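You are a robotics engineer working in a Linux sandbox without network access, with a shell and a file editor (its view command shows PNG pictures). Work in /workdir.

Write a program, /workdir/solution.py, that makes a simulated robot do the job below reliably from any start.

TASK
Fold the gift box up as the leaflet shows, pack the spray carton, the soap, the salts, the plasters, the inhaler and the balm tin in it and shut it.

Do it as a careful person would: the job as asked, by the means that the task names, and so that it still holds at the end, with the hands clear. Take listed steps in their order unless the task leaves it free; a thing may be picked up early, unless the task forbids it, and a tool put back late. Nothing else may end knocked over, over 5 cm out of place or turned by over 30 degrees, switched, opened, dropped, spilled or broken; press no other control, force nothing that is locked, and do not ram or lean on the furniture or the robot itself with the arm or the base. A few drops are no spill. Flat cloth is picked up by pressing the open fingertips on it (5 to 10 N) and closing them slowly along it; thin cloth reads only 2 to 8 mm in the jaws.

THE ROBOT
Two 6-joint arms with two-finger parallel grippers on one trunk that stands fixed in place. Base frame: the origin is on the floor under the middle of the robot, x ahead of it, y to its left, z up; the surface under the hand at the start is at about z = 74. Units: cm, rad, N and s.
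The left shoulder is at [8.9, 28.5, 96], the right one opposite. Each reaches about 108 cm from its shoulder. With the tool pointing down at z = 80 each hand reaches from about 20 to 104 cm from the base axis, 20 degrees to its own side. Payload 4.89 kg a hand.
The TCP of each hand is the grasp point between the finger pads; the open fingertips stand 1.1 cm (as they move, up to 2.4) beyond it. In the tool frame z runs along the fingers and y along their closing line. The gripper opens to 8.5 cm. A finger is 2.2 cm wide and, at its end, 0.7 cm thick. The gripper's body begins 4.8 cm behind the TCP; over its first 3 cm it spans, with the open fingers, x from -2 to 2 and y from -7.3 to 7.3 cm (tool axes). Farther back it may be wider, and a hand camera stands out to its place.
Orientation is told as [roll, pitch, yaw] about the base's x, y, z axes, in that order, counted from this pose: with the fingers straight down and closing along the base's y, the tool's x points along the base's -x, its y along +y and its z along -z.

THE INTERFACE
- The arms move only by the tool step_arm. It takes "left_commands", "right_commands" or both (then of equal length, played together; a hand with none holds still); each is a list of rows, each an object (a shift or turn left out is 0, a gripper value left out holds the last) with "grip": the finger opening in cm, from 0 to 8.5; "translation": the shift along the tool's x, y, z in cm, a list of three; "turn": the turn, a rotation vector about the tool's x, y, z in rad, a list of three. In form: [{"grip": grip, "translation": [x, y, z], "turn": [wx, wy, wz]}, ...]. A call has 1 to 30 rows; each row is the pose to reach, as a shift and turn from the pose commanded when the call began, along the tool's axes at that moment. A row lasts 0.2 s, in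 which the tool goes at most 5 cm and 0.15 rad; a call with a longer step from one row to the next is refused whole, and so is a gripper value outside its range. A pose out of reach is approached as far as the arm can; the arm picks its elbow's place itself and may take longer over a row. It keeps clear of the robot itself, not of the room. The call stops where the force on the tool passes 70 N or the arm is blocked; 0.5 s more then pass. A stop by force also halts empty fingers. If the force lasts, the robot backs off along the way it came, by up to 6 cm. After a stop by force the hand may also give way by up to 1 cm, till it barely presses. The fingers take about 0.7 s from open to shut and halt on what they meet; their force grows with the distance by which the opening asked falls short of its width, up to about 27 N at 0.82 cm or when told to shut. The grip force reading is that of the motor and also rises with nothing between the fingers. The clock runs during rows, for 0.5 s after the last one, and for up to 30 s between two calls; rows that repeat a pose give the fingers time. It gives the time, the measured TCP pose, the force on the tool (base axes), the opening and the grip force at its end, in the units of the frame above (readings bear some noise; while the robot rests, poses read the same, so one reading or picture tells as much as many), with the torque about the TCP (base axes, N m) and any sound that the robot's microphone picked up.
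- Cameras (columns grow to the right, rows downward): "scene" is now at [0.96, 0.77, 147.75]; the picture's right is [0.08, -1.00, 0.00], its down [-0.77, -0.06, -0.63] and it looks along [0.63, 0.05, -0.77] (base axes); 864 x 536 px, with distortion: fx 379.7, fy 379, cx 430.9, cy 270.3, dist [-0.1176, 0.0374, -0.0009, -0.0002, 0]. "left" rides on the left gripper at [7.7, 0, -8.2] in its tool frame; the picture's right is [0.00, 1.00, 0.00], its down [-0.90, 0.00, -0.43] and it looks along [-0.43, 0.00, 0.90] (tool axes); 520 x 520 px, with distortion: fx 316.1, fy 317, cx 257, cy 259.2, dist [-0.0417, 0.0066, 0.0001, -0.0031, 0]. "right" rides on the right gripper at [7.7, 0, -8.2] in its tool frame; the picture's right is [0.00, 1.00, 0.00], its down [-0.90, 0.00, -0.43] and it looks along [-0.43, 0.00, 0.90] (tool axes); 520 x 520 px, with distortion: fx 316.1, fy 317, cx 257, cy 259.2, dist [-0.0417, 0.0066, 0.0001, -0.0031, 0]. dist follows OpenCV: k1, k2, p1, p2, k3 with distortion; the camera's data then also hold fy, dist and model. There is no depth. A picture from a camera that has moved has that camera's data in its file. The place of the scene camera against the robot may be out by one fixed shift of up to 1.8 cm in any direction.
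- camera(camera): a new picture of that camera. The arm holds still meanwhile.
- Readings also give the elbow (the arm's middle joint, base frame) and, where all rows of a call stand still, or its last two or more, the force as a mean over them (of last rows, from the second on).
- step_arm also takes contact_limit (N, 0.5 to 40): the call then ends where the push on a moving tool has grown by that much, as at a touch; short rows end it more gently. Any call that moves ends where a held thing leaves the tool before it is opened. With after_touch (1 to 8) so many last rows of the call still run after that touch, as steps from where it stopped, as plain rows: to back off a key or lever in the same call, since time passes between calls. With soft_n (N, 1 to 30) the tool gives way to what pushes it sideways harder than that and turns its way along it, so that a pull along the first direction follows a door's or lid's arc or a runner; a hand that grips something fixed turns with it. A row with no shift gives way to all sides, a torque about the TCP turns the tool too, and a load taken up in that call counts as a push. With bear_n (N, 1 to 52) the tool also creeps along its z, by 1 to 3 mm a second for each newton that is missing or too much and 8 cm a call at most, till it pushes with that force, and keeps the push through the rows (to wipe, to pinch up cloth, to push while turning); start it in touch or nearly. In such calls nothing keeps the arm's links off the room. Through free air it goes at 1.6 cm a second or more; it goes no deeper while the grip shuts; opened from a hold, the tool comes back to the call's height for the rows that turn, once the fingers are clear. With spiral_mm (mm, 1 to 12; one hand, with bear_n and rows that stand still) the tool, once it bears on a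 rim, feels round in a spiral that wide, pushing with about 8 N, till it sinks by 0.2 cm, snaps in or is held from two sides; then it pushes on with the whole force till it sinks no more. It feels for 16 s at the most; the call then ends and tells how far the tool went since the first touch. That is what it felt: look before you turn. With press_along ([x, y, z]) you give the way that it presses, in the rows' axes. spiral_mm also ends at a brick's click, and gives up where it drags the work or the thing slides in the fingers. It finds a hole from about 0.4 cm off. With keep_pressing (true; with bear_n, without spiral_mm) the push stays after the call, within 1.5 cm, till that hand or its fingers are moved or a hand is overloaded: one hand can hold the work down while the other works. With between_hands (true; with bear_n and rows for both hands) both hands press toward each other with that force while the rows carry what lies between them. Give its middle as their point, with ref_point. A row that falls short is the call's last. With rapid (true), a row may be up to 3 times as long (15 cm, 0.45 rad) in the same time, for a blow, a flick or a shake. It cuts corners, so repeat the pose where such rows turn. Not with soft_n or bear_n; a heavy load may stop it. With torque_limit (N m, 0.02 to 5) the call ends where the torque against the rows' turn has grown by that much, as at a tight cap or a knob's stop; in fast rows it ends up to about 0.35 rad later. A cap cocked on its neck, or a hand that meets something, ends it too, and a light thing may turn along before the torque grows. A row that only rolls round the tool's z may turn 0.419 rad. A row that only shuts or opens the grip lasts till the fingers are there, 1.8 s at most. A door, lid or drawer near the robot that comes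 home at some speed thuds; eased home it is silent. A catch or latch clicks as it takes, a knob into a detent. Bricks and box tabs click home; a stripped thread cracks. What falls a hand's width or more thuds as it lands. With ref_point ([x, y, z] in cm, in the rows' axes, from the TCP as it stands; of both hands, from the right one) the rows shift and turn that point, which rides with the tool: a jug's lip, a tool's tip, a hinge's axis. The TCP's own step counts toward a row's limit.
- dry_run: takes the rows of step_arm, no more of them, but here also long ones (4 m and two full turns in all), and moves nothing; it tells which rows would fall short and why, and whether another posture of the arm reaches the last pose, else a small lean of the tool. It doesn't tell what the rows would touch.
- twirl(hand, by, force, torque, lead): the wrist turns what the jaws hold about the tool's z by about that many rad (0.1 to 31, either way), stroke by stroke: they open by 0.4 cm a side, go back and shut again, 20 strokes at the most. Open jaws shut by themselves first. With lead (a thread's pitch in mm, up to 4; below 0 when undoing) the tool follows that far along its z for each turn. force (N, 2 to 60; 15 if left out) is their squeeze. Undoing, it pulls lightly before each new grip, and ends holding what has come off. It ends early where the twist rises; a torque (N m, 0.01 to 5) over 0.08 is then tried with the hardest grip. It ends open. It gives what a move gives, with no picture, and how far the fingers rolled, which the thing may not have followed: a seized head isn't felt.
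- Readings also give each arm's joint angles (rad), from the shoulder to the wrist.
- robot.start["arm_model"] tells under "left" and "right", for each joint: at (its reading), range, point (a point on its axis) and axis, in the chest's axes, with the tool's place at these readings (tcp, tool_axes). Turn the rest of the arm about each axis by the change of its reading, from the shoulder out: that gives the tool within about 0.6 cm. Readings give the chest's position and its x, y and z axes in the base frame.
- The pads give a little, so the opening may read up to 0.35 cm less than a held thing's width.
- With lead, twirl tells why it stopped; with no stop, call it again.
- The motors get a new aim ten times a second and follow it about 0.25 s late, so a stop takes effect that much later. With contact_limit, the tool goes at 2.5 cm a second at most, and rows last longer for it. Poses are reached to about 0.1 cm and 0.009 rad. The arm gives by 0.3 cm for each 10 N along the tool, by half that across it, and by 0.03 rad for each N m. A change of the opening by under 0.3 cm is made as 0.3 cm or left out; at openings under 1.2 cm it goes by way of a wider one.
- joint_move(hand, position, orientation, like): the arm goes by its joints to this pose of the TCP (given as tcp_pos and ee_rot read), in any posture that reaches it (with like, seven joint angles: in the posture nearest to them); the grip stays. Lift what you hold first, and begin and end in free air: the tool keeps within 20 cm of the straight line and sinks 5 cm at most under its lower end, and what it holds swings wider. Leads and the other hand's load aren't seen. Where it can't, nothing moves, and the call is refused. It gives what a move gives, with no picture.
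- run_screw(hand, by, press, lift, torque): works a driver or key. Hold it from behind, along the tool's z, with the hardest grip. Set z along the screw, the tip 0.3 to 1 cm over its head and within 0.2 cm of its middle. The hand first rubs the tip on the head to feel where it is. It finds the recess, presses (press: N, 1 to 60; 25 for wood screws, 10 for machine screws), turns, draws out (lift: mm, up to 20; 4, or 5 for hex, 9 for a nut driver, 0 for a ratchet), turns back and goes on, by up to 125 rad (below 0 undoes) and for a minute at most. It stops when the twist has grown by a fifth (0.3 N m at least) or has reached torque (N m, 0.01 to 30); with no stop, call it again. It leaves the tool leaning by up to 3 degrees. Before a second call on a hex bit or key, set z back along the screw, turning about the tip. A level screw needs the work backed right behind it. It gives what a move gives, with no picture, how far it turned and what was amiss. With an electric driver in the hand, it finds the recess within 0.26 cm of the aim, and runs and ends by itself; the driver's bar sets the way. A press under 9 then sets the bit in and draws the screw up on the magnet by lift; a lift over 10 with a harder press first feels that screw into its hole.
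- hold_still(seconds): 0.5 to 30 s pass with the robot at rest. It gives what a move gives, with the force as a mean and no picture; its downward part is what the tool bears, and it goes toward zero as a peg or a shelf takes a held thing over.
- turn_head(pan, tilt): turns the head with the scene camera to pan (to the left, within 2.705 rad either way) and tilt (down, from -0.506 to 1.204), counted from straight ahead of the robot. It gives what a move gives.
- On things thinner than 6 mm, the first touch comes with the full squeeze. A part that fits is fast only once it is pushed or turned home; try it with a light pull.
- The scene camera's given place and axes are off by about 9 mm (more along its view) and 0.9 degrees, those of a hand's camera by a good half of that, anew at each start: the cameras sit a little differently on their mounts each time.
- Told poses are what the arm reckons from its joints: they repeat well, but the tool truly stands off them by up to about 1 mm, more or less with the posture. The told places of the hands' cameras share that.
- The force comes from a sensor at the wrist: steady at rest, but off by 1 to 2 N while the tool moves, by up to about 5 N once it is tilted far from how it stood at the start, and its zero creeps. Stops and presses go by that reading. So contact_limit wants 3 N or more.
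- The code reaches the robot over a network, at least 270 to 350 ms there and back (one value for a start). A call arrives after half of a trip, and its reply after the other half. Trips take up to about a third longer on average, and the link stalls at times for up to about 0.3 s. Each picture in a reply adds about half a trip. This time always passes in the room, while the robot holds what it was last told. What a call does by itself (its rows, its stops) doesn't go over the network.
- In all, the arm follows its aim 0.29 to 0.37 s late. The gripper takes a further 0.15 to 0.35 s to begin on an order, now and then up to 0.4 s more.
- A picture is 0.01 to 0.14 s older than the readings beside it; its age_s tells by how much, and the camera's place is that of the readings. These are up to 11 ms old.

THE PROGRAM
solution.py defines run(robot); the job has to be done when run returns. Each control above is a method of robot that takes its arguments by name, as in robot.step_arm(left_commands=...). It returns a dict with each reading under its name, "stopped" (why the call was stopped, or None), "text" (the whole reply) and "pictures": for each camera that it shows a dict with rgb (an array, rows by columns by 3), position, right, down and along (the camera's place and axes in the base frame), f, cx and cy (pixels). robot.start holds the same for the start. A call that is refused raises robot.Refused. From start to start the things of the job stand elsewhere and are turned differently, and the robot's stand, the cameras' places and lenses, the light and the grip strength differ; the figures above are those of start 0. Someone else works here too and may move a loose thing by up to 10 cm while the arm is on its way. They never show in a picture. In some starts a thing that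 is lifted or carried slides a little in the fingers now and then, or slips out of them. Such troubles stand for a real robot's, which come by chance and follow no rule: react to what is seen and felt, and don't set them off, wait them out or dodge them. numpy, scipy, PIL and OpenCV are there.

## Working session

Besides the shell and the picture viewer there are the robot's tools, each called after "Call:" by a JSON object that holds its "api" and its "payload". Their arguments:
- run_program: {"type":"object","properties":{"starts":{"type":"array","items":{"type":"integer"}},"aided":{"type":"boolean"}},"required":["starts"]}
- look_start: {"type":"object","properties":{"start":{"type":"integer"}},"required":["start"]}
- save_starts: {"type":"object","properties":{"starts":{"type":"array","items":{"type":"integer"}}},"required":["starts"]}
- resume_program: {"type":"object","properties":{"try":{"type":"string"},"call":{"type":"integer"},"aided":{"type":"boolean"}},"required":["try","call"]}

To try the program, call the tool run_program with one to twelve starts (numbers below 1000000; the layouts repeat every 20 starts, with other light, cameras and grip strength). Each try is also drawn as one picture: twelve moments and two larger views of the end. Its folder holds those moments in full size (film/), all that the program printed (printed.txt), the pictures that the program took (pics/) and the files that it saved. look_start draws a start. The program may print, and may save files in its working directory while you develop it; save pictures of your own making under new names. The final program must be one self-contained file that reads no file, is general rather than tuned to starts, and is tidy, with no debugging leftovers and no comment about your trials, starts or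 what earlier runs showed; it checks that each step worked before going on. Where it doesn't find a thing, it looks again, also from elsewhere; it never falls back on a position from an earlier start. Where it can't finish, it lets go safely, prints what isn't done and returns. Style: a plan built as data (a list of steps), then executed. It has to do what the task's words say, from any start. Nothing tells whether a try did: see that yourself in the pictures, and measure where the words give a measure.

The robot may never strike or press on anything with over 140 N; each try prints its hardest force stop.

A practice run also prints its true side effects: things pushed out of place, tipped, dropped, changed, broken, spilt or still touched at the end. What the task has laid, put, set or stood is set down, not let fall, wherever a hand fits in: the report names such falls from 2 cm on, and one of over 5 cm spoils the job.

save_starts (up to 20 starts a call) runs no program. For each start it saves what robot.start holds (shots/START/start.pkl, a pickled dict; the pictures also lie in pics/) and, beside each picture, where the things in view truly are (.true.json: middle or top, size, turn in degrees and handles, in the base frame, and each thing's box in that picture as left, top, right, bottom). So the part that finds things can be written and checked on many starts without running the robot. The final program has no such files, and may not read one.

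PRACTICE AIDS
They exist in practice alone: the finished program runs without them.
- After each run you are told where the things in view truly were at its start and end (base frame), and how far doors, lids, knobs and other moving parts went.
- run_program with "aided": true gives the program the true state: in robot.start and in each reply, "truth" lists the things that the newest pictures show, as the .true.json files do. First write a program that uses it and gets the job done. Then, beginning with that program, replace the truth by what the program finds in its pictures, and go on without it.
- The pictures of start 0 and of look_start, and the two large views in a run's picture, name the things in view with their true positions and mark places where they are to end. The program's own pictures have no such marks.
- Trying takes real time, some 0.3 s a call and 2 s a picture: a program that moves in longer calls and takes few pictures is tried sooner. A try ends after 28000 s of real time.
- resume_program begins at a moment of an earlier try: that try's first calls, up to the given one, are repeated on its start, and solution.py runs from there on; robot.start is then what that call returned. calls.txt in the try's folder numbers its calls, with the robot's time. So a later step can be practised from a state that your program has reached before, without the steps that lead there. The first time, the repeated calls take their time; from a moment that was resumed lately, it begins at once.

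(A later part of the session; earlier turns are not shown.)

Call:
{"api": "run_program", "payload": {"starts": [7], "aided": true}}

```text
start 7: the program ran to its end; ended at 744 s after 343 calls; force stops 0; side effects: none; picture: runs/037_start7/film.png
truly, at the start (base frame, cm): gift box middle [71.2, 5.7, 74.1], turned 156.0 degrees; spray carton middle [83.3, 33.4, 75.6], turned 7.0 degrees; gift box inside top [71.1, 5.6, 74.3], turned 156.0 degrees; soap middle [62.5, 38.1, 75.0], turned 31.0 degrees; salts middle [68.0, -30.3, 75.1], turned -134.0 degrees; plasters middle [82.1, -30.1, 74.8], turned 148.0 degrees; inhaler middle [59.3, -28.8, 75.1], turned 157.0 degrees; balm tin middle [71.1, 29.3, 74.9], turned -67.0 degrees; gift box lid flap middle [60.1, -19.2, 74.1], turned to 0.0 degrees (shut 90.0, open 0.0); gift box lid middle [63.6, -11.3, 74.1], turned to -0.0 degrees (shut 90.0, open 0.0); gift box right front ear middle [64.1, 19.5, 74.1], turned to -0.0 degrees (shut 90.0, open 0.0); gift box left lid wing middle [73.6, -16.1, 74.1], turned to 0.0 degrees (shut 90.0, open 0.0); gift box right lid wing middle [53.4, -7.1, 74.1], turned to 0.0 degrees (shut 90.0, open 0.0); gift box inner wall middle [77.3, 19.4, 74.1], turned to -0.0 degrees (shut 90.0, open 0.0); gift box wall top middle [76.2, 17.0, 74.1], turned to -0.0 degrees (shut 90.0, open 0.0); gift box front wall middle [75.1, 14.5, 74.1], turned to -0.0 degrees (shut 90.0, open 0.0)
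truly, at the end (base frame, cm): gift box middle [70.6, 4.7, 74.1], turned 157.0 degrees; spray carton middle [83.3, 33.4, 75.6], turned 7.0 degrees; gift box inside top [70.6, 4.5, 74.3], turned 157.0 degrees; soap middle [62.5, 38.1, 75.0], turned 31.0 degrees; salts middle [68.0, -30.3, 75.1], turned -134.0 degrees; plasters middle [82.1, -30.1, 74.8], turned 148.0 degrees; inhaler middle [59.3, -28.8, 75.1], turned 157.0 degrees; balm tin middle [71.1, 29.3, 74.9], turned -67.0 degrees; gift box wall top middle [73.3, 11.0, 79.0], turned to 81.0 degrees (shut 90.0, open 0.0); gift box inner wall middle [73.2, 10.6, 76.7], turned to 98.0 degrees (shut 90.0, open 0.0); gift box front wall middle [73.4, 11.3, 76.6], turned to 89.5 degrees (shut 90.0, open 0.0); gift box left side middle [79.5, 0.9, 76.6], turned to 88.8 degrees (shut 90.0, open 0.0); gift box lid flap middle [61.4, -16.9, 84.6], turned to 52.7 degrees (shut 90.0, open 0.0); gift box left back ear middle [74.3, -4.5, 76.6], turned to 87.4 degrees (shut 90.0, open 0.0); gift box right side middle [61.7, 8.5, 76.6], turned to 88.8 degrees (shut 90.0, open 0.0); gift box right back ear middle [61.4, 1.0, 76.6], turned to 86.9 degrees (shut 90.0, open 0.0)
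truly, parts that move: gift box lid flap turns from 90 (shut) to 0 (open) degrees: 0 at the start, 0 to 99.2 on the way, 52.7 at the end; gift box lid turns from 90 (shut) to 0 (open) degrees: -0 at the start, -1.1 to 11.5 on the way, -1.1 at the end; gift box right front ear turns from 90 (shut) to 0 (open) degrees: -0 at the start, -22.5 to 143 on the way, 89.6 at the end; gift box left lid wing turns from 90 (shut) to 0 (open) degrees: 0 at the start, 0 to 169.5 on the way, 92.4 at the end; gift box right lid wing turns from 90 (shut) to 0 (open) degrees: 0 at the start, 0 to 169.9 on the way, 92.7 at the end; gift box inner wall turns from 90 (shut) to 0 (open) degrees: -0 at the start, -0 to 110.1 on the way, 98 at the end; gift box wall top turns from 90 (shut) to 0 (open) degrees: -0 at the start, -0 to 98.1 on the way, 81 at the end; gift box front wall turns from 90 (shut) to 0 (open) degrees: -0 at the start, -0.1 to 90.8 on the way, 89.5 at the end
fold the near front ear in: the near front ear has sprung back too far
roll the inner wall over: the box is not where or as it should be
fold the near wing in: the near wing has sprung back too far
raise the back wall and the lid: the right hand does not reach its goal
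raise the back wall and the lid: the box is not where or as it should be
raise the back wall and the lid: the box is not where or as it should be
raise the back wall and the lid: the box is not where or as it should be
Not done: raise the back wall and the lid; pack the soap; pack the balm tin; pack the inhaler; pack the plasters; pack the salts; pack the spray carton; shut the lid
```

```bash
cd /workdir/dev; ./lg 1 150
```

```text
== 037_start7
0 find the blank and the things: call 0 t 0
   table 73.99 err -0.02 -0.16 0.4  [ 0.84  0.88  0.91  0.38  0.78 -0.71] [ 0.18  0.47  0.06  0.71 -0.04  0.32] [-0.19  0.22 -1.25 -0.04 -0.07  0.15] 
1 make room round the blank: call 17 t 30
   pic 20 ok 105 0 err -0.00 -0.23 0.3 
   pic 22 ok 119 2 err -0.04 -0.11 0.4 
   pic 27 ok 105 1 err 0.01 -0.24 0.1 
   pic 29 ok 116 2 err -0.03 -0.16 0.3 
2 fold the near side up: call 29 t 53
   pic 32 ok 125 5 err -0.00 -0.20 0.2 
   pic 36 ok 99 1 err -0.07 -0.25 0.1 
   pic 50 ok 65 47 err 0.15 -0.23 -0.3 ns 90/86 nfe 0/-10
   pic 50 ok 91 32 err 0.16 -0.23 -0.3 nfe 0/-10
3 fold the far side up: call 50 t 108
   pic 52 ok 90 0 err 0.03 -0.10 0.1 nfe 0/-10
   pic 66 ok 47 21 err 0.01 -0.17 0.4 ffe 0/-8 nfe 0/-10
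   pic 66 ok 52 15 err 0.01 -0.17 0.4 ffe 0/-8 nfe 0/-10
4 fold the far back ear in: call 66 t 152
   pic 68 ok 56 7 err -0.01 -0.15 0.4 ffe 0/-8 nfe 0/-10 fbe 0/-8
   pic 74 ok 56 20 err -0.03 -0.17 0.4 nfe 0/-10 ffe 0/-8
   pic 74 ok 56 20 err -0.03 -0.17 0.4 nfe 0/-10 ffe 0/-8
5 fold the near back ear in: call 74 t 179
   pic 76 ok 120 22 err 0.11 -0.20 -0.1 nfe 0/-10 ffe 0/-8 nbe 0/-10
   pic 82 ok 130 8 err -0.04 -0.14 0.1 ffe 0/-8 nfe 0/-10
   pic 82 ok 130 8 err -0.04 -0.14 0.1 ffe 0/-8 nfe 0/-10
6 fold the near front ear in: call 82 t 207
   pic 87 ok 144 31 err 0.06 -0.32 0.3 ffe 0/-8
   pic 91 ok 68 24 err 0.16 -0.19 0.5 nfe 0/-10
   pic 97 ok 79 14 err 0.03 -0.14 0.4 nfe 0/85
   pic 97 ok 79 14 err 0.03 -0.14 0.4 nfe 0/85
!! fold the near front ear in: the near front ear has sprung back too far
   pic 104 ok 142 40 err 0.04 -0.30 0.4 nfe 0/85 ffe 0/-8
   pic 108 ok 89 14 err 0.12 -0.21 0.6 nfe 0/85
   pic 114 ok 66 26 err 0.14 -0.21 0.0 
   pic 114 ok 67 26 err 0.14 -0.21 0.0 
7 fold the far front ear in: call 114 t 299
   pic 116 ok 21 34 err 0.01 -0.22 -0.1 ffe 0/-8
   pic 122 ok 42 17 err -0.08 -0.18 -0.2 ffe 90/85
   pic 122 ok 44 19 err -0.09 -0.18 -0.3 
8 square the far side: call 122 t 326
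   pic 124 ok 43 31 err -0.05 -0.21 -0.0 
   pic 128 ok 67 13 err -0.04 -0.19 0.0 
   pic 128 ok 67 13 err -0.04 -0.19 0.0 
9 square the near side: call 128 t 336
   pic 130 ok 94 9 err 0.14 -0.25 0.0 
   pic 134 ok 104 3 err 0.15 -0.25 -0.1 
   pic 134 ok 104 3 err 0.15 -0.25 -0.1 
10 raise the front wall: call 134 t 348
   pic 136 ok 76 2 err 0.05 -0.21 -0.2 
   pic 152 ok 98 4 err 0.02 -0.05 -0.2 
   pic 152 ok 97 4 err 0.02 -0.06 -0.2 
11 roll the inner wall over: call 152 t 393
   pic 154 LOST 106 9 err 0.02 -0.06 -0.2 
   pic 157 LOST 87 24 err -0.01 -0.19 -0.4 
   pic 160 LOST 69 37 err 0.03 -0.09 -0.4 
!! roll the inner wall over: the box is not where or as it should be
   pic 168 ok 158 8 err 0.01 -0.18 -0.1 
   pic 172 ok 82 14 err 0.12 -0.08 -0.2 
   stop 178 stopped in row 5 (left hand): the held thing left the tool; the commanded pose is now the 
12 click the tabs home: call 189 t 459
   pic 191 ok 76 18 err 0.10 -0.04 -0.1 wt 82/76 iw 97/103
   193 heard: click, click
13 fold the far wing in: call 195 t 469
   pic 200 ok 138 3 err -0.06 -0.04 -0.1 
   pic 204 ok 71 1 err 0.00 -0.09 -0.0 
   pic 218 ok 75 2 err -0.10 -0.05 0.1 
   pic 218 ok 75 2 err -0.10 -0.05 0.1 
14 fold the near wing in: call 218 t 514
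   pic 220 ok 92 2 err 0.08 -0.07 -0.4 
   pic 234 ok 71 16 err 0.11 -0.06 -0.6 nw 27/11
   pic 234 ok 86 1 err 0.11 -0.07 -0.4 nw 6/11
!! fold the near wing in: the near wing has sprung back too far
   pic 241 ok 143 4 err -0.04 -0.05 -0.2 nw 6/11
   pic 245 ok 91 2 err 0.16 -0.12 -0.0 nw 6/11
   pic 259 ok 104 10 err 0.13 -0.08 -0.3 nw 69/93
   pic 259 ok 100 1 err 0.14 -0.09 -0.1 
15 fold the flap in: call 259 t 592
   pic 261 ok 60 2 err -0.02 0.02 0.1 
   pic 275 ok 63 4 err -0.03 -0.11 0.0 
   pic 275 ok 68 7 err -0.04 -0.13 0.1 
16 raise the back wall and the lid: call 275 t 624
   pic 280 ok 169 6 err -0.03 -0.10 0.1 ffe 85/90 nfe 85/90
   pic 284 ok 111 1 err -0.00 -0.14 -0.0 nfe 85/90 ffe 85/90
!! raise the back wall and the lid: the right hand does not reach its goal
   pic 301 ok 87 26 err -0.01 0.00 0.0 ffe 85/90 nfe 85/90
   pic 305 LOST 0 22 err -0.01 0.00 0.0 nfe 85/90 ffe 85/90
   pic 308 LOST 0 23 err -0.73 1.21 -14.4 nfe 85/90
   pic 311 LOST 0 21 err -0.73 1.18 -14.1 nfe 85/90
!! raise the back wall and the lid: the box is not where or as it should be
   pic 319 LOST 13 170 err -0.74 1.19 -14.4 
   pic 322 LOST 14 170 err -0.75 1.21 -13.9 
   pic 325 LOST 10 170 err -0.73 1.23 -14.2 
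!! raise the back wall and the lid: the box is not where or as it should be
   pic 332 LOST 13 169 err -0.71 1.22 -14.2 
   pic 335 LOST 10 164 err -0.74 1.24 -14.1 
   pic 338 LOST 10 172 err -0.74 1.22 -14.2 
!! raise the back wall and the lid: the box is not where or as it should be
!! Not done: raise the back wall and the lid; pack the soap; pack the balm tin; pack the inhaler; pack the plasters; pack the salts; pack the spray ca
raise the back wall and the lid: the right hand does not reach its goal
raise the back wall and the lid: the box is not where or as it should be
raise the back wall and the lid: the box is not where or as it should be
raise the back wall and the lid: the box is not where or as it should be
Not done: raise the back wall and the lid; pack the soap; pack the balm tin; pack the inhaler; pack the plasters; pack the salts; pack the spray carton; shut the lid
```

```bash
cd /workdir/dev; wc -l src/*.py; cat mk; cat lg; cat ls_
```

```text
   92 src/a_head.py
  349 src/b_view.py
  146 src/c_things.py
   74 src/d_site.py
  102 src/e_arms.py
  204 src/f_job.py
  220 src/g_carry.py
  336 src/h_fold.py
   73 src/k_plan.py
   80 src/z_dev.py
 1676 total
#!/usr/bin/env python3
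# mk real | mk dev [stop=N] [from=RUN:STEP]
import sys,glob,base64,zlib,pickle,py_compile
src=''.join(open(f).read() for f in sorted(glob.glob('/workdir/dev/src/[a-y]_*.py')))
if sys.argv[1]=='dev':
    o=dict(a.split('=') for a in sys.argv[2:]); c=''
    if 'stop' in o: c+='STOP_AFTER = %s\n'%o['stop']
    if 'from' in o:
        r,k=o['from'].split(':'); d=glob.glob('/workdir/runs/%s*'%r)[0]; z=open(d+'/state%02d.z'%int(k),'rb').read()
        c+='RESUME = (%d, %r)\n'%(int(k),base64.b64encode(z).decode()); print(d.split('/')[-1],'call',pickle.loads(zlib.decompress(z))['calls'])
    src+=open('/workdir/dev/src/z_dev.py').read().replace('#@CONFIG\n',c)
open('/workdir/solution.py','w').write(src); py_compile.compile('/workdir/solution.py',doraise=True)
#!/bin/bash
cd /workdir/runs; d=$(ls -d * | tail -${1:-1}); for x in $d; do echo "== $x"; cat $x/log.txt | sed "s/np.float64//g" | cut -c1-${2:-260}; tail -5 $x/printed.txt | cut -c1-200; done
#!/usr/bin/env python3
import sys,glob; sys.path.insert(0,'/workdir/dev')
from vis import *
# ls_ cam idx,idx.. [cols] [scale] [run]
cam=sys.argv[1]; run=sorted(glob.glob('/workdir/runs/*'))[-1] if len(sys.argv)<6 else glob.glob('/workdir/runs/'+sys.argv[5]+'*')[0]
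f=sorted(glob.glob(run+'/pics/*_'+cam+'.png')) if cam!='film' else sorted(glob.glob(run+'/film/*.png'))
if cam=='all': f=sorted(glob.glob(run+'/pics/*.png'))
idx=range(len(f))[slice(*[int(x) if x else None for x in sys.argv[2].split(':')])] if ':' in sys.argv[2] else [int(x) for x in sys.argv[2].split(',')]
ims=[]
for i in idx:
    im=np.array(Image.open(f[i]).convert('RGB'))
    if im.shape[0]==520 and im.shape[1]==520: im=np.ascontiguousarray(im[::-1,::-1][100:])
    elif cam=='all': im=np.ascontiguousarray(im[50:470,170:690])
    im=(255*(im/255.)**0.75).astype(np.uint8)
    cv2.putText(im,f[i].split('/')[-1][:-4],(5,15),0,0.5,(255,255,0),1); ims.append(im)
sheet(ims,int(sys.argv[3]) if len(sys.argv)>3 else 3,'/tmp/a.png',float(sys.argv[4]) if len(sys.argv)>4 else 1); print(len(f))
```

```bash
cd /workdir/dev; cat src/a_head.py src/b_view.py
```

```text
"""Fold the gift box up from its flat blank, pack the six things in it and shut it.

Box frame: u runs along the long creases, away from the robot; v runs from the front wall
toward the lid; z is the height over the table. Lengths are in cm, angles in degrees.
"""
import math
import re
from dataclasses import dataclass, replace

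import cv2
import numpy as np
from scipy.spatial.transform import Rotation

UP = np.array([0.0, 0.0, 1.0])
HANDS = ('left', 'right')
NOMINAL_TABLE = 74.0


class Trouble(Exception):
    """A step did not work."""


class Slipped(Trouble):
    """The carried thing has left the fingers."""


def vec(*values):
    return np.array(values, float)


def unit(v):
    return np.asarray(v, float) / np.linalg.norm(v)


def sin(degrees):
    return math.sin(math.radians(degrees))


def cos(degrees):
    return math.cos(math.radians(degrees))


def turn(axis, degrees):
    """Rotation matrix about a unit axis."""
    return cv2.Rodrigues(np.asarray(axis, float) * math.radians(degrees))[0]


def wrap(degrees, period=360.0):
    return (degrees + period / 2) % period - period / 2


def frame(z, x):
    """Tool axes with the fingers along z and the camera on the side of x."""
    z = unit(z)
    x = unit(x - z * np.dot(x, z))
    return np.column_stack([x, np.cross(z, x), z])


def upright(yaw):
    """Tool axes with the fingers straight down; at yaw 0 the camera is toward the robot."""
    return frame(-UP, vec(-cos(yaw), -sin(yaw), 0))


def yaw_of(axes):
    return math.degrees(math.atan2(-axes[1, 0], -axes[0, 0]))


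def shifted(pose, shift):
    return pose[0] + shift, pose[1]


def tip_reach(opening):
    """How far the fingertips stand beyond the TCP."""
    return float(np.interp(opening, [0, 2, 4, 6, 8.5], [2.4, 2.35, 2.15, 1.8, 1.1]))


def pose_at(tip, axes, opening=0.0):
    """The TCP pose that puts the point between the fingertips at tip."""
    return tip - axes[:, 2] * tip_reach(opening), axes


def robust_fit(residuals, start, prior, sigma, rounds=4):
    """Gauss-Newton with Cauchy weights and a Gaussian prior."""
    x = np.array(start, float)
    for _ in range(rounds):
        r = residuals(x)
        jacobian = np.column_stack([(residuals(x + step) - r) * 1e3 for step in np.diag(sigma) * 1e-3])
        weighted = jacobian.T / (1 + r * r)
        x -= sigma * np.linalg.solve(weighted @ jacobian + np.eye(len(x)), weighted @ r + (x - prior) / sigma)
    return x


# ---------------------------------------------------------------- pictures

class Camera:
    """What is learnt about one camera: how it really sits, and how it shows the table's wood."""

    def __init__(self, shift, tilt):
        self.mount = np.zeros(6)
        self.slack = vec(shift, shift, shift, tilt, tilt, tilt)
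        self.wood = vec(0.2, -0.34, 5.0)


class View:
    """One picture, with its colours told as differences from the table's wood."""

    def __init__(self, picture, camera):
        self.camera = camera
        self.told_place = np.asarray(picture['position'], float)
        self.told_axes = np.column_stack([picture[key] for key in ('right', 'down', 'along')])
        self.focal = vec(picture['f'], picture.get('fy', picture['f']))
        self.centre = vec(picture['cx'], picture['cy'])
        self.dist = np.asarray(picture.get('dist', np.zeros(5)), float)
        logs = np.log(cv2.GaussianBlur(picture['rgb'].astype(np.float32), (0, 0), 0.7) + 6)
        tint = np.dstack([logs[..., 0] - logs[..., 1], logs[..., 2] - logs[..., 1], logs.mean(2)])
        woody = (abs(tint - camera.wood) < (0.14, 0.17, 0.8)).all(2)
        if woody.mean() > 0.06:
            camera.wood = np.median(tint[woody], 0).astype(float)
        self.red, self.blue, self.light = np.moveaxis(tint - camera.wood, 2, 0).astype(np.float32)
        self.wood = (abs(self.red) < 0.17) & (abs(self.blue) < 0.2) & (self.light > -1.1)
        self.card = (self.red < -0.3) & (abs(self.blue) < 0.27)
        self.mat = (self.red < -0.36) & (self.blue > 0.38) & (self.blue < 0.59) & (self.light < 0.2)
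        self.white = (abs(self.red + 0.19) < 0.13) & (self.blue > 0.19) & (self.blue < 0.42) & (self.light > -0.45)
        share, total = (cv2.blur(image.astype(np.float32), (121, 121)) for image in (self.wood, self.wood * self.light))
        self.glare = self.light > total / (share + 1e-3) + 0.22

    def pose(self, mount=None):
        mount = self.camera.mount if mount is None else mount
        return (self.told_place + self.told_axes @ mount[:3],
                self.told_axes @ cv2.Rodrigues(np.radians(mount[3:]))[0])

    def project(self, points, mount=None):
        """Pixels of points in the base frame; far outside the picture for those out of sight."""
        place, axes = self.pose(mount)
        local = (points - place) @ axes
        x, y = np.moveaxis(local[..., :2] / np.maximum(local[..., 2:], 1e-3), -1, 0)
        k1, k2, p1, p2, k3 = self.dist
        r = x * x + y * y
        bend = 1 + r * (k1 + r * (k2 + r * k3))
        pixels = np.stack([x * bend + 2 * p1 * x * y + p2 * (r + 2 * x * x),
                           y * bend + p1 * (r + 2 * y * y) + 2 * p2 * x * y], -1) * self.focal + self.centre
        return np.where((r < 2.5)[..., None], pixels, -1000.0)

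    def rays(self, pixels):
        matrix = np.array([[self.focal[0], 0, self.centre[0]], [0, self.focal[1], self.centre[1]], [0, 0, 1]])
        flat = cv2.undistortPoints(np.asarray(pixels, float).reshape(-1, 1, 2), matrix, self.dist)[:, 0]
        return np.column_stack([flat, np.ones(len(flat))]) @ self.pose()[1].T

    def on_level(self, points, z):
        """Where the lines of sight through the points meet a level plane."""
        place = self.pose()[0]
        sight = points - place
        return place + sight * (z - place[2]) / np.minimum(sight[..., 2:], -1e-3)

    def shows(self, pixels, margin=4):
        return ((pixels > margin) & (pixels < np.array(self.red.shape[::-1]) - 1 - margin)).all(-1)

    @staticmethod
    def sample(image, pixels):
        pixels = pixels.astype(np.float32)
        return cv2.remap(image.astype(np.float32), pixels[..., 0], pixels[..., 1], cv2.INTER_LINEAR)


class Grid:
    """Square cells over the table."""

    def __init__(self, low, high, cell, z):
        self.low, self.cell = np.asarray(low, float), cell
        x, y = np.meshgrid(*[np.arange(a, b, cell) for a, b in zip(low, high)], indexing='ij')
        self.points = np.dstack([x, y, np.full_like(x, z)])
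        self.shape = x.shape

    def paint(self, polygons):
        mask = np.zeros(self.shape, np.uint8)
        for polygon in polygons:
            cells = (polygon[:, :2] - self.low) / self.cell
            cv2.fillPoly(mask, [np.round(cells[:, ::-1] * 16).astype(np.int32)], 1, shift=4)
        return mask > 0

    def cells(self, points):
        """Indices of the cells under the points."""
        cells = np.clip(np.round((points[:, :2] - self.low) / self.cell), 0, np.array(self.shape) - 1)
        return tuple(cells.astype(int).T)

    def distance_to(self, mask):
        return cv2.distanceTransform((~mask).astype(np.uint8), cv2.DIST_L2, 5) * self.cell

    def joined(self, mask, point):
        """The part of the mask that hangs together with a point."""
        labels = cv2.connectedComponents(mask.astype(np.uint8))[1]
        return mask & (labels == labels[self.cells(point[None])])

    def opened(self, mask, width):
        """The mask without its parts that are narrower than width."""
        kernel = np.ones((int(width / self.cell / 2) * 2 + 1,) * 2, np.uint8)
        return cv2.morphologyEx(mask.astype(np.uint8), cv2.MORPH_OPEN, kernel) > 0


# ---------------------------------------------------------------- the box

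CARD = 0.3


class Panel:
    """One face of the blank. Its outline starts and ends at the crease that joins it to its parent."""

    def __init__(self, parent, outward, outline, creases=()):
        self.parent = parent
        self.outline = np.array(outline, float)
        self.outward = vec(*outward, 0)
        self.hinge = vec(*self.outline[[0, -1]].mean(0), 0)
        self.axis = np.cross(self.outward, UP)
        ends = np.roll(self.outline, -1, 0)
        handed = np.sign(np.sum(self.outline[:, 0] * ends[:, 1] - self.outline[:, 1] * ends[:, 0]))
        edge = []
        for index, (a, b) in enumerate(zip(self.outline, ends)):
            length = np.linalg.norm(b - a)
            along = (b - a) / length
            cut = index not in creases and index < len(ends) - 1
            for s in np.linspace(0.35, length - 0.35, int(length / 0.6)):
                edge.append([*(a + along * s), 0, *along, 0, handed * along[1], -handed * along[0], 0, cut])
        edge = np.array(edge)
        self.edge, self.along, self.normal, self.cut = edge[:, :3], edge[:, 3:6], edge[:, 6:9], edge[:, 9] > 0
        self.grid = Grid(self.outline.min(0) - 0.2, self.outline.max(0) + 0.2, 0.05, 0)
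        self.mask = self.grid.paint([self.outline])
        self.surface = self.grid.points[::4, ::4][self.mask[::4, ::4]]

    def contains(self, points):
        return self.mask[self.grid.cells(points)]


def mirrored(half):
    return half + [(-u, v) for u, v in reversed(half)]


def cut_blank():
    """The blank's panels, parents first."""
    panels = {
        'base': Panel(None, (0, 1), mirrored([(9.65, -7.15), (9.65, 7.15)]), (0, 1, 2)),
        'front wall': Panel('base', (0, -1), mirrored([(9.85, -7.15), (9.85, -11.98)]), (1,)),
        'wall top': Panel('front wall', (0, -1), mirrored([(9.5, -11.98), (9.5, -12.65)]), (1,)),
        'inner wall': Panel('wall top', (0, -1), mirrored(
            [(9.45, -12.65), (9.05, -17.1), (6.9, -17.1), (6.8, -17.4), (3.7, -17.4), (3.6, -17.1)])),
        'back wall': Panel('base', (0, 1), mirrored([(9.65, 7.15), (9.65, 11.95)]), (1,)),
        'lid': Panel('back wall', (0, 1), mirrored([(9.2, 11.95), (9.2, 25.25)]), (0, 1, 2)),
        'flap': Panel('lid', (0, 1), mirrored([(8.7, 25.25), (7.57, 29.2)])),
    }
    for name, s in (('far', 1), ('near', -1)):
        side = name + ' side'
        panels[side] = Panel('base', (s, 0), [(s * 9.65, -6.84), (s * 14.44, -6.84), (s * 14.44, 6.84), (s * 9.65, 6.84)],
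                             (0, 2))
        for end, t, length in (('front', -1, 12.72), ('back', 1, 12.33)):
            outline = [(9.95, 6.84), (9.95, length), (13.2, length), (14.24, length - 2), (14.24, 6.84)]
            panels[f'{name} {end} ear'] = Panel(side, (0, t), [(s * u, t * v) for u, v in outline])
        outline = [(9.2, 12.55), (10.2, 12.9), (11.3, 13.9), (12.3, 15.3), (13.12, 17.0), (13.12, 23.1), (9.2, 24.6)]
        panels[name + ' wing'] = Panel('lid', (s, 0), [(s * u, v) for u, v in outline])
    return panels


PANELS = cut_blank()


@dataclass
class Box:
    """Where the box is, and how far each of its creases is folded."""
    x: float
    y: float
    yaw: float
    lid_side: int
    table: float
    angles: dict

    def folded(self, angles):
        return replace(self, angles={**self.angles, **angles})

    def axes(self):
        return turn(UP, self.yaw) * (1, self.lid_side, 1)

    def point(self, local):
        return np.asarray(local, float) @ self.axes().T + (self.x, self.y, self.table)

    def way(self, *local):
        return self.axes() @ local

    def local(self, point):
        return (point - vec(self.x, self.y, self.table)) @ self.axes()

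    def tool(self, tip, z=(0, 0, -1), x=(-1, 0, 0), opening=0.0):
        """The TCP pose for fingertips at tip and the tool's z and x, all told in the box frame."""
        return pose_at(self.point(tip), frame(self.way(*z), self.way(*x)), opening)

    def placements(self):
        """For each panel, the axes and origin that take its flat coordinates to the base frame."""
        placed = {'base': (self.axes(), self.point((0, 0, CARD / 2)))}
        for name, panel in PANELS.items():
            if panel.parent:
                axes, origin = placed[panel.parent]
                folded = axes @ turn(panel.axis, self.angles.get(name, 0))
                placed[name] = folded, origin + (axes - folded) @ panel.hinge
        return placed

    def faces(self):
        return [PANELS[name].outline @ axes[:, :2].T + origin for name, (axes, origin) in self.placements().items()]

    def surface(self):
        """Points that cover all panels."""
        return np.vstack([PANELS[name].surface @ axes.T + origin for name, (axes, origin) in self.placements().items()])


def card_depth(placed, eye, targets):
    """At what share of the way to each target the line of sight first meets the card."""
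    nearest = np.full(len(targets), np.inf)
    for name, (axes, origin) in placed.items():
        start, sight = (eye - origin) @ axes, (targets - eye) @ axes
        share = (math.copysign(CARD / 2, start[2]) - start[2]) / np.where(sight[:, 2] == 0, 1e-9, sight[:, 2])
        hit = (share > 0) & PANELS[name].contains(start + sight * share[:, None])
        nearest = np.where(hit, np.minimum(nearest, share), nearest)
    return nearest


class Edges:
    """The box's edges that a view should show, matched with the card's borders in it within reach (cm)."""

    def __init__(self, box, view, reach, names=PANELS):
        self.view = view
        placed, eye = box.placements(), view.pose()[0]
        parts = []
        for index, (name, panel) in enumerate(PANELS.items()):
            if name in names:
                axes, origin = placed[name]
                face = UP * math.copysign(CARD / 2, (eye - origin) @ axes[:, 2])
                count = len(panel.edge)
                parts.append((np.full(count, index), panel.edge + face, (panel.edge + face) @ axes.T + origin,
                              panel.along @ axes.T, panel.normal @ axes.T, np.tile(-2 * axes @ face, (count, 1)),
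                              panel.cut))
        owner, flat, points, along, normal, through, cut = map(np.concatenate, zip(*parts))
        scale = view.focal[0] / np.linalg.norm(points - eye, axis=1)
        pixels = view.project(points)
        tangent = view.project(points + 0.05 * along) - pixels
        across = tangent[:, ::-1] * (1, -1) / (np.linalg.norm(tangent, axis=1, keepdims=True) + 1e-9)
        cut_shown = cut & (np.sum((eye - points) * normal, 1) > 0)
        outward = view.project(points + 0.1 * normal + cut_shown[:, None] * through) - pixels
        across *= np.sign(np.sum(across * outward, 1))[:, None]
        cut_width = cut_shown * np.sum(across * (view.project(points + through) - pixels), 1)
        shown = view.shows(pixels) & (np.linalg.norm(tangent, axis=1) > 0.015 * scale)
        shown &= card_depth(placed, eye, points) > 0.99
        open_behind = np.isinf(card_depth(placed, eye, eye + view.rays(pixels + 3 * across)))
        shown &= open_behind | (cut_width > 2.2)
        offset, found, missing = self.search(pixels, across, reach * scale)
        keep = shown & found
        self.owner, self.flat, self.across = owner[keep], flat[keep], across[keep]
        self.target = (pixels + across * offset[:, None])[keep]
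        self.noise = np.hypot(0.6, 0.3 * reach * scale[keep])
        self.missed = pixels[shown & missing]
        self.found, self.missing = len(self.target), len(self.missed)

    def search(self, pixels, across, reach):
        """Along each edge's normal, the nearest place where green gives way to bare card or wood."""
        half = int(min(reach.max(), 40) + 4)
        steps = np.arange(-half, half + 1.0)
        spots = pixels[:, None] + across[:, None] * steps[:, None]
        red, blue, light = (self.view.sample(image, spots) for image in (self.view.red, self.view.blue, self.view.light))
        green, bare = red < -0.31, (red > -0.22) & (blue < 0.22) & (light > -1.0)

        def at(image, shift):
            return image[:, 3 + shift:image.shape[1] - 3 + shift]

        border = at(green, 0) & ~at(green, 1) & at(green & (blue < 0.3), -2) & (at(bare, 1) | at(bare, 2) | at(bare, 3))
        offsets = steps[3:-3] + (-0.31 - at(red, 0)) / np.maximum(at(red, 1) - at(red, 0), 1e-3)
        offsets = np.where(border & self.view.shows(spots[:, 3:-3]), offsets, 1e3)
        offset = offsets[np.arange(len(offsets)), abs(offsets).argmin(1)]
        found = abs(offset) < np.maximum(reach, 1.2)
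        unhidden = ((green & (blue < 0.3)) | bare)[:, half - 3:half + 4].all(1)
        return offset, found, ~found & unhidden

    def support(self):
        return self.found / (self.found + self.missing + 1)

    def errors(self, placed, mount):
        axes, origins = (np.array(part)[self.owner] for part in zip(*placed.values()))
        points = np.einsum('nij,nj->ni', axes, self.flat) + origins
        return np.sum((self.view.project(points, mount) - self.target) * self.across, 1) / self.noise


def fit_box(box, matches, slack, prior=None, cameras=()):
    """Fit the box's place, the angles named in slack and the given cameras' mounts to matched edges."""
    def pack(b):
        return [b.x, b.y, b.yaw] + [b.angles.get(name, 0) for name in slack]

    def unpack(values):
        moved = replace(box, x=values[0], y=values[1], yaw=values[2]).folded(dict(zip(slack, values[3:])))
        return moved, dict(zip(cameras, values[3 + len(slack):].reshape(-1, 6)))

    def residuals(values):
        moved, mounts = unpack(values)
        placed = moved.placements()
        return np.concatenate([edges.errors(placed, mounts.get(edges.view.camera)) for edges in matches])

    start = np.concatenate([pack(box)] + [camera.mount for camera in cameras])
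    centre = np.concatenate([pack(prior or box), np.zeros(6 * len(cameras))])
    sigma = np.concatenate([[1.0, 1.0, 3.0], list(slack.values())] + [camera.slack for camera in cameras])
    moved, mounts = unpack(robust_fit(residuals, start, centre, sigma, 6 if cameras else 4))
    for camera, mount in mounts.items():
        camera.mount = mount
    return moved


def track_box(box, view, reaches, slack=None, cameras=()):
    """Follow the box from a guess, matching its edges ever more closely; gives it with those edges."""
    prior = box
    for reach in reaches:
        box = fit_box(box, [Edges(box, view, reach)], slack or {}, prior, cameras)
    return box, Edges(box, view, reaches[-1])


def search_box(guesses, view, span):
    """The guess, shifted by up to span, that covers the most green and the least wood."""
    first = guesses[0]
    middle, cell, size = vec(first.x, first.y), 0.4, 36
    wide, narrow = (Grid(middle - r, middle + r, cell, first.table) for r in (size + span, size))
    evidence = view.sample(view.card * 1.0 - view.wood, view.project(wide.points))
    best = []
    for guess in guesses:
        shadow = narrow.paint([view.on_level(face, guess.table) for face in guess.faces()])
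        scores = cv2.matchTemplate(evidence, shadow.astype(np.float32), cv2.TM_CCORR)
        shift = np.array(np.unravel_index(scores.argmax(), scores.shape)) * cell - span
        best.append((scores.max(), replace(guess, x=guess.x + shift[0], y=guess.y + shift[1])))
    return max(best, key=lambda pair: pair[0])[1]


def scan_crease(box, view, name, angles):
    """The angle of one crease that the view bears out best, and how many edge points agree with it."""
    moving = {name}
    for child, panel in PANELS.items():
        if panel.parent in moving:
            moving.add(child)
    matches = [Edges(box.folded({name: angle}), view, 0.2, moving) for angle in angles]
    scores = [edges.found - 0.5 * edges.missing for edges in matches]
    return float(angles[int(np.argmax(scores))]), max(scores)
```

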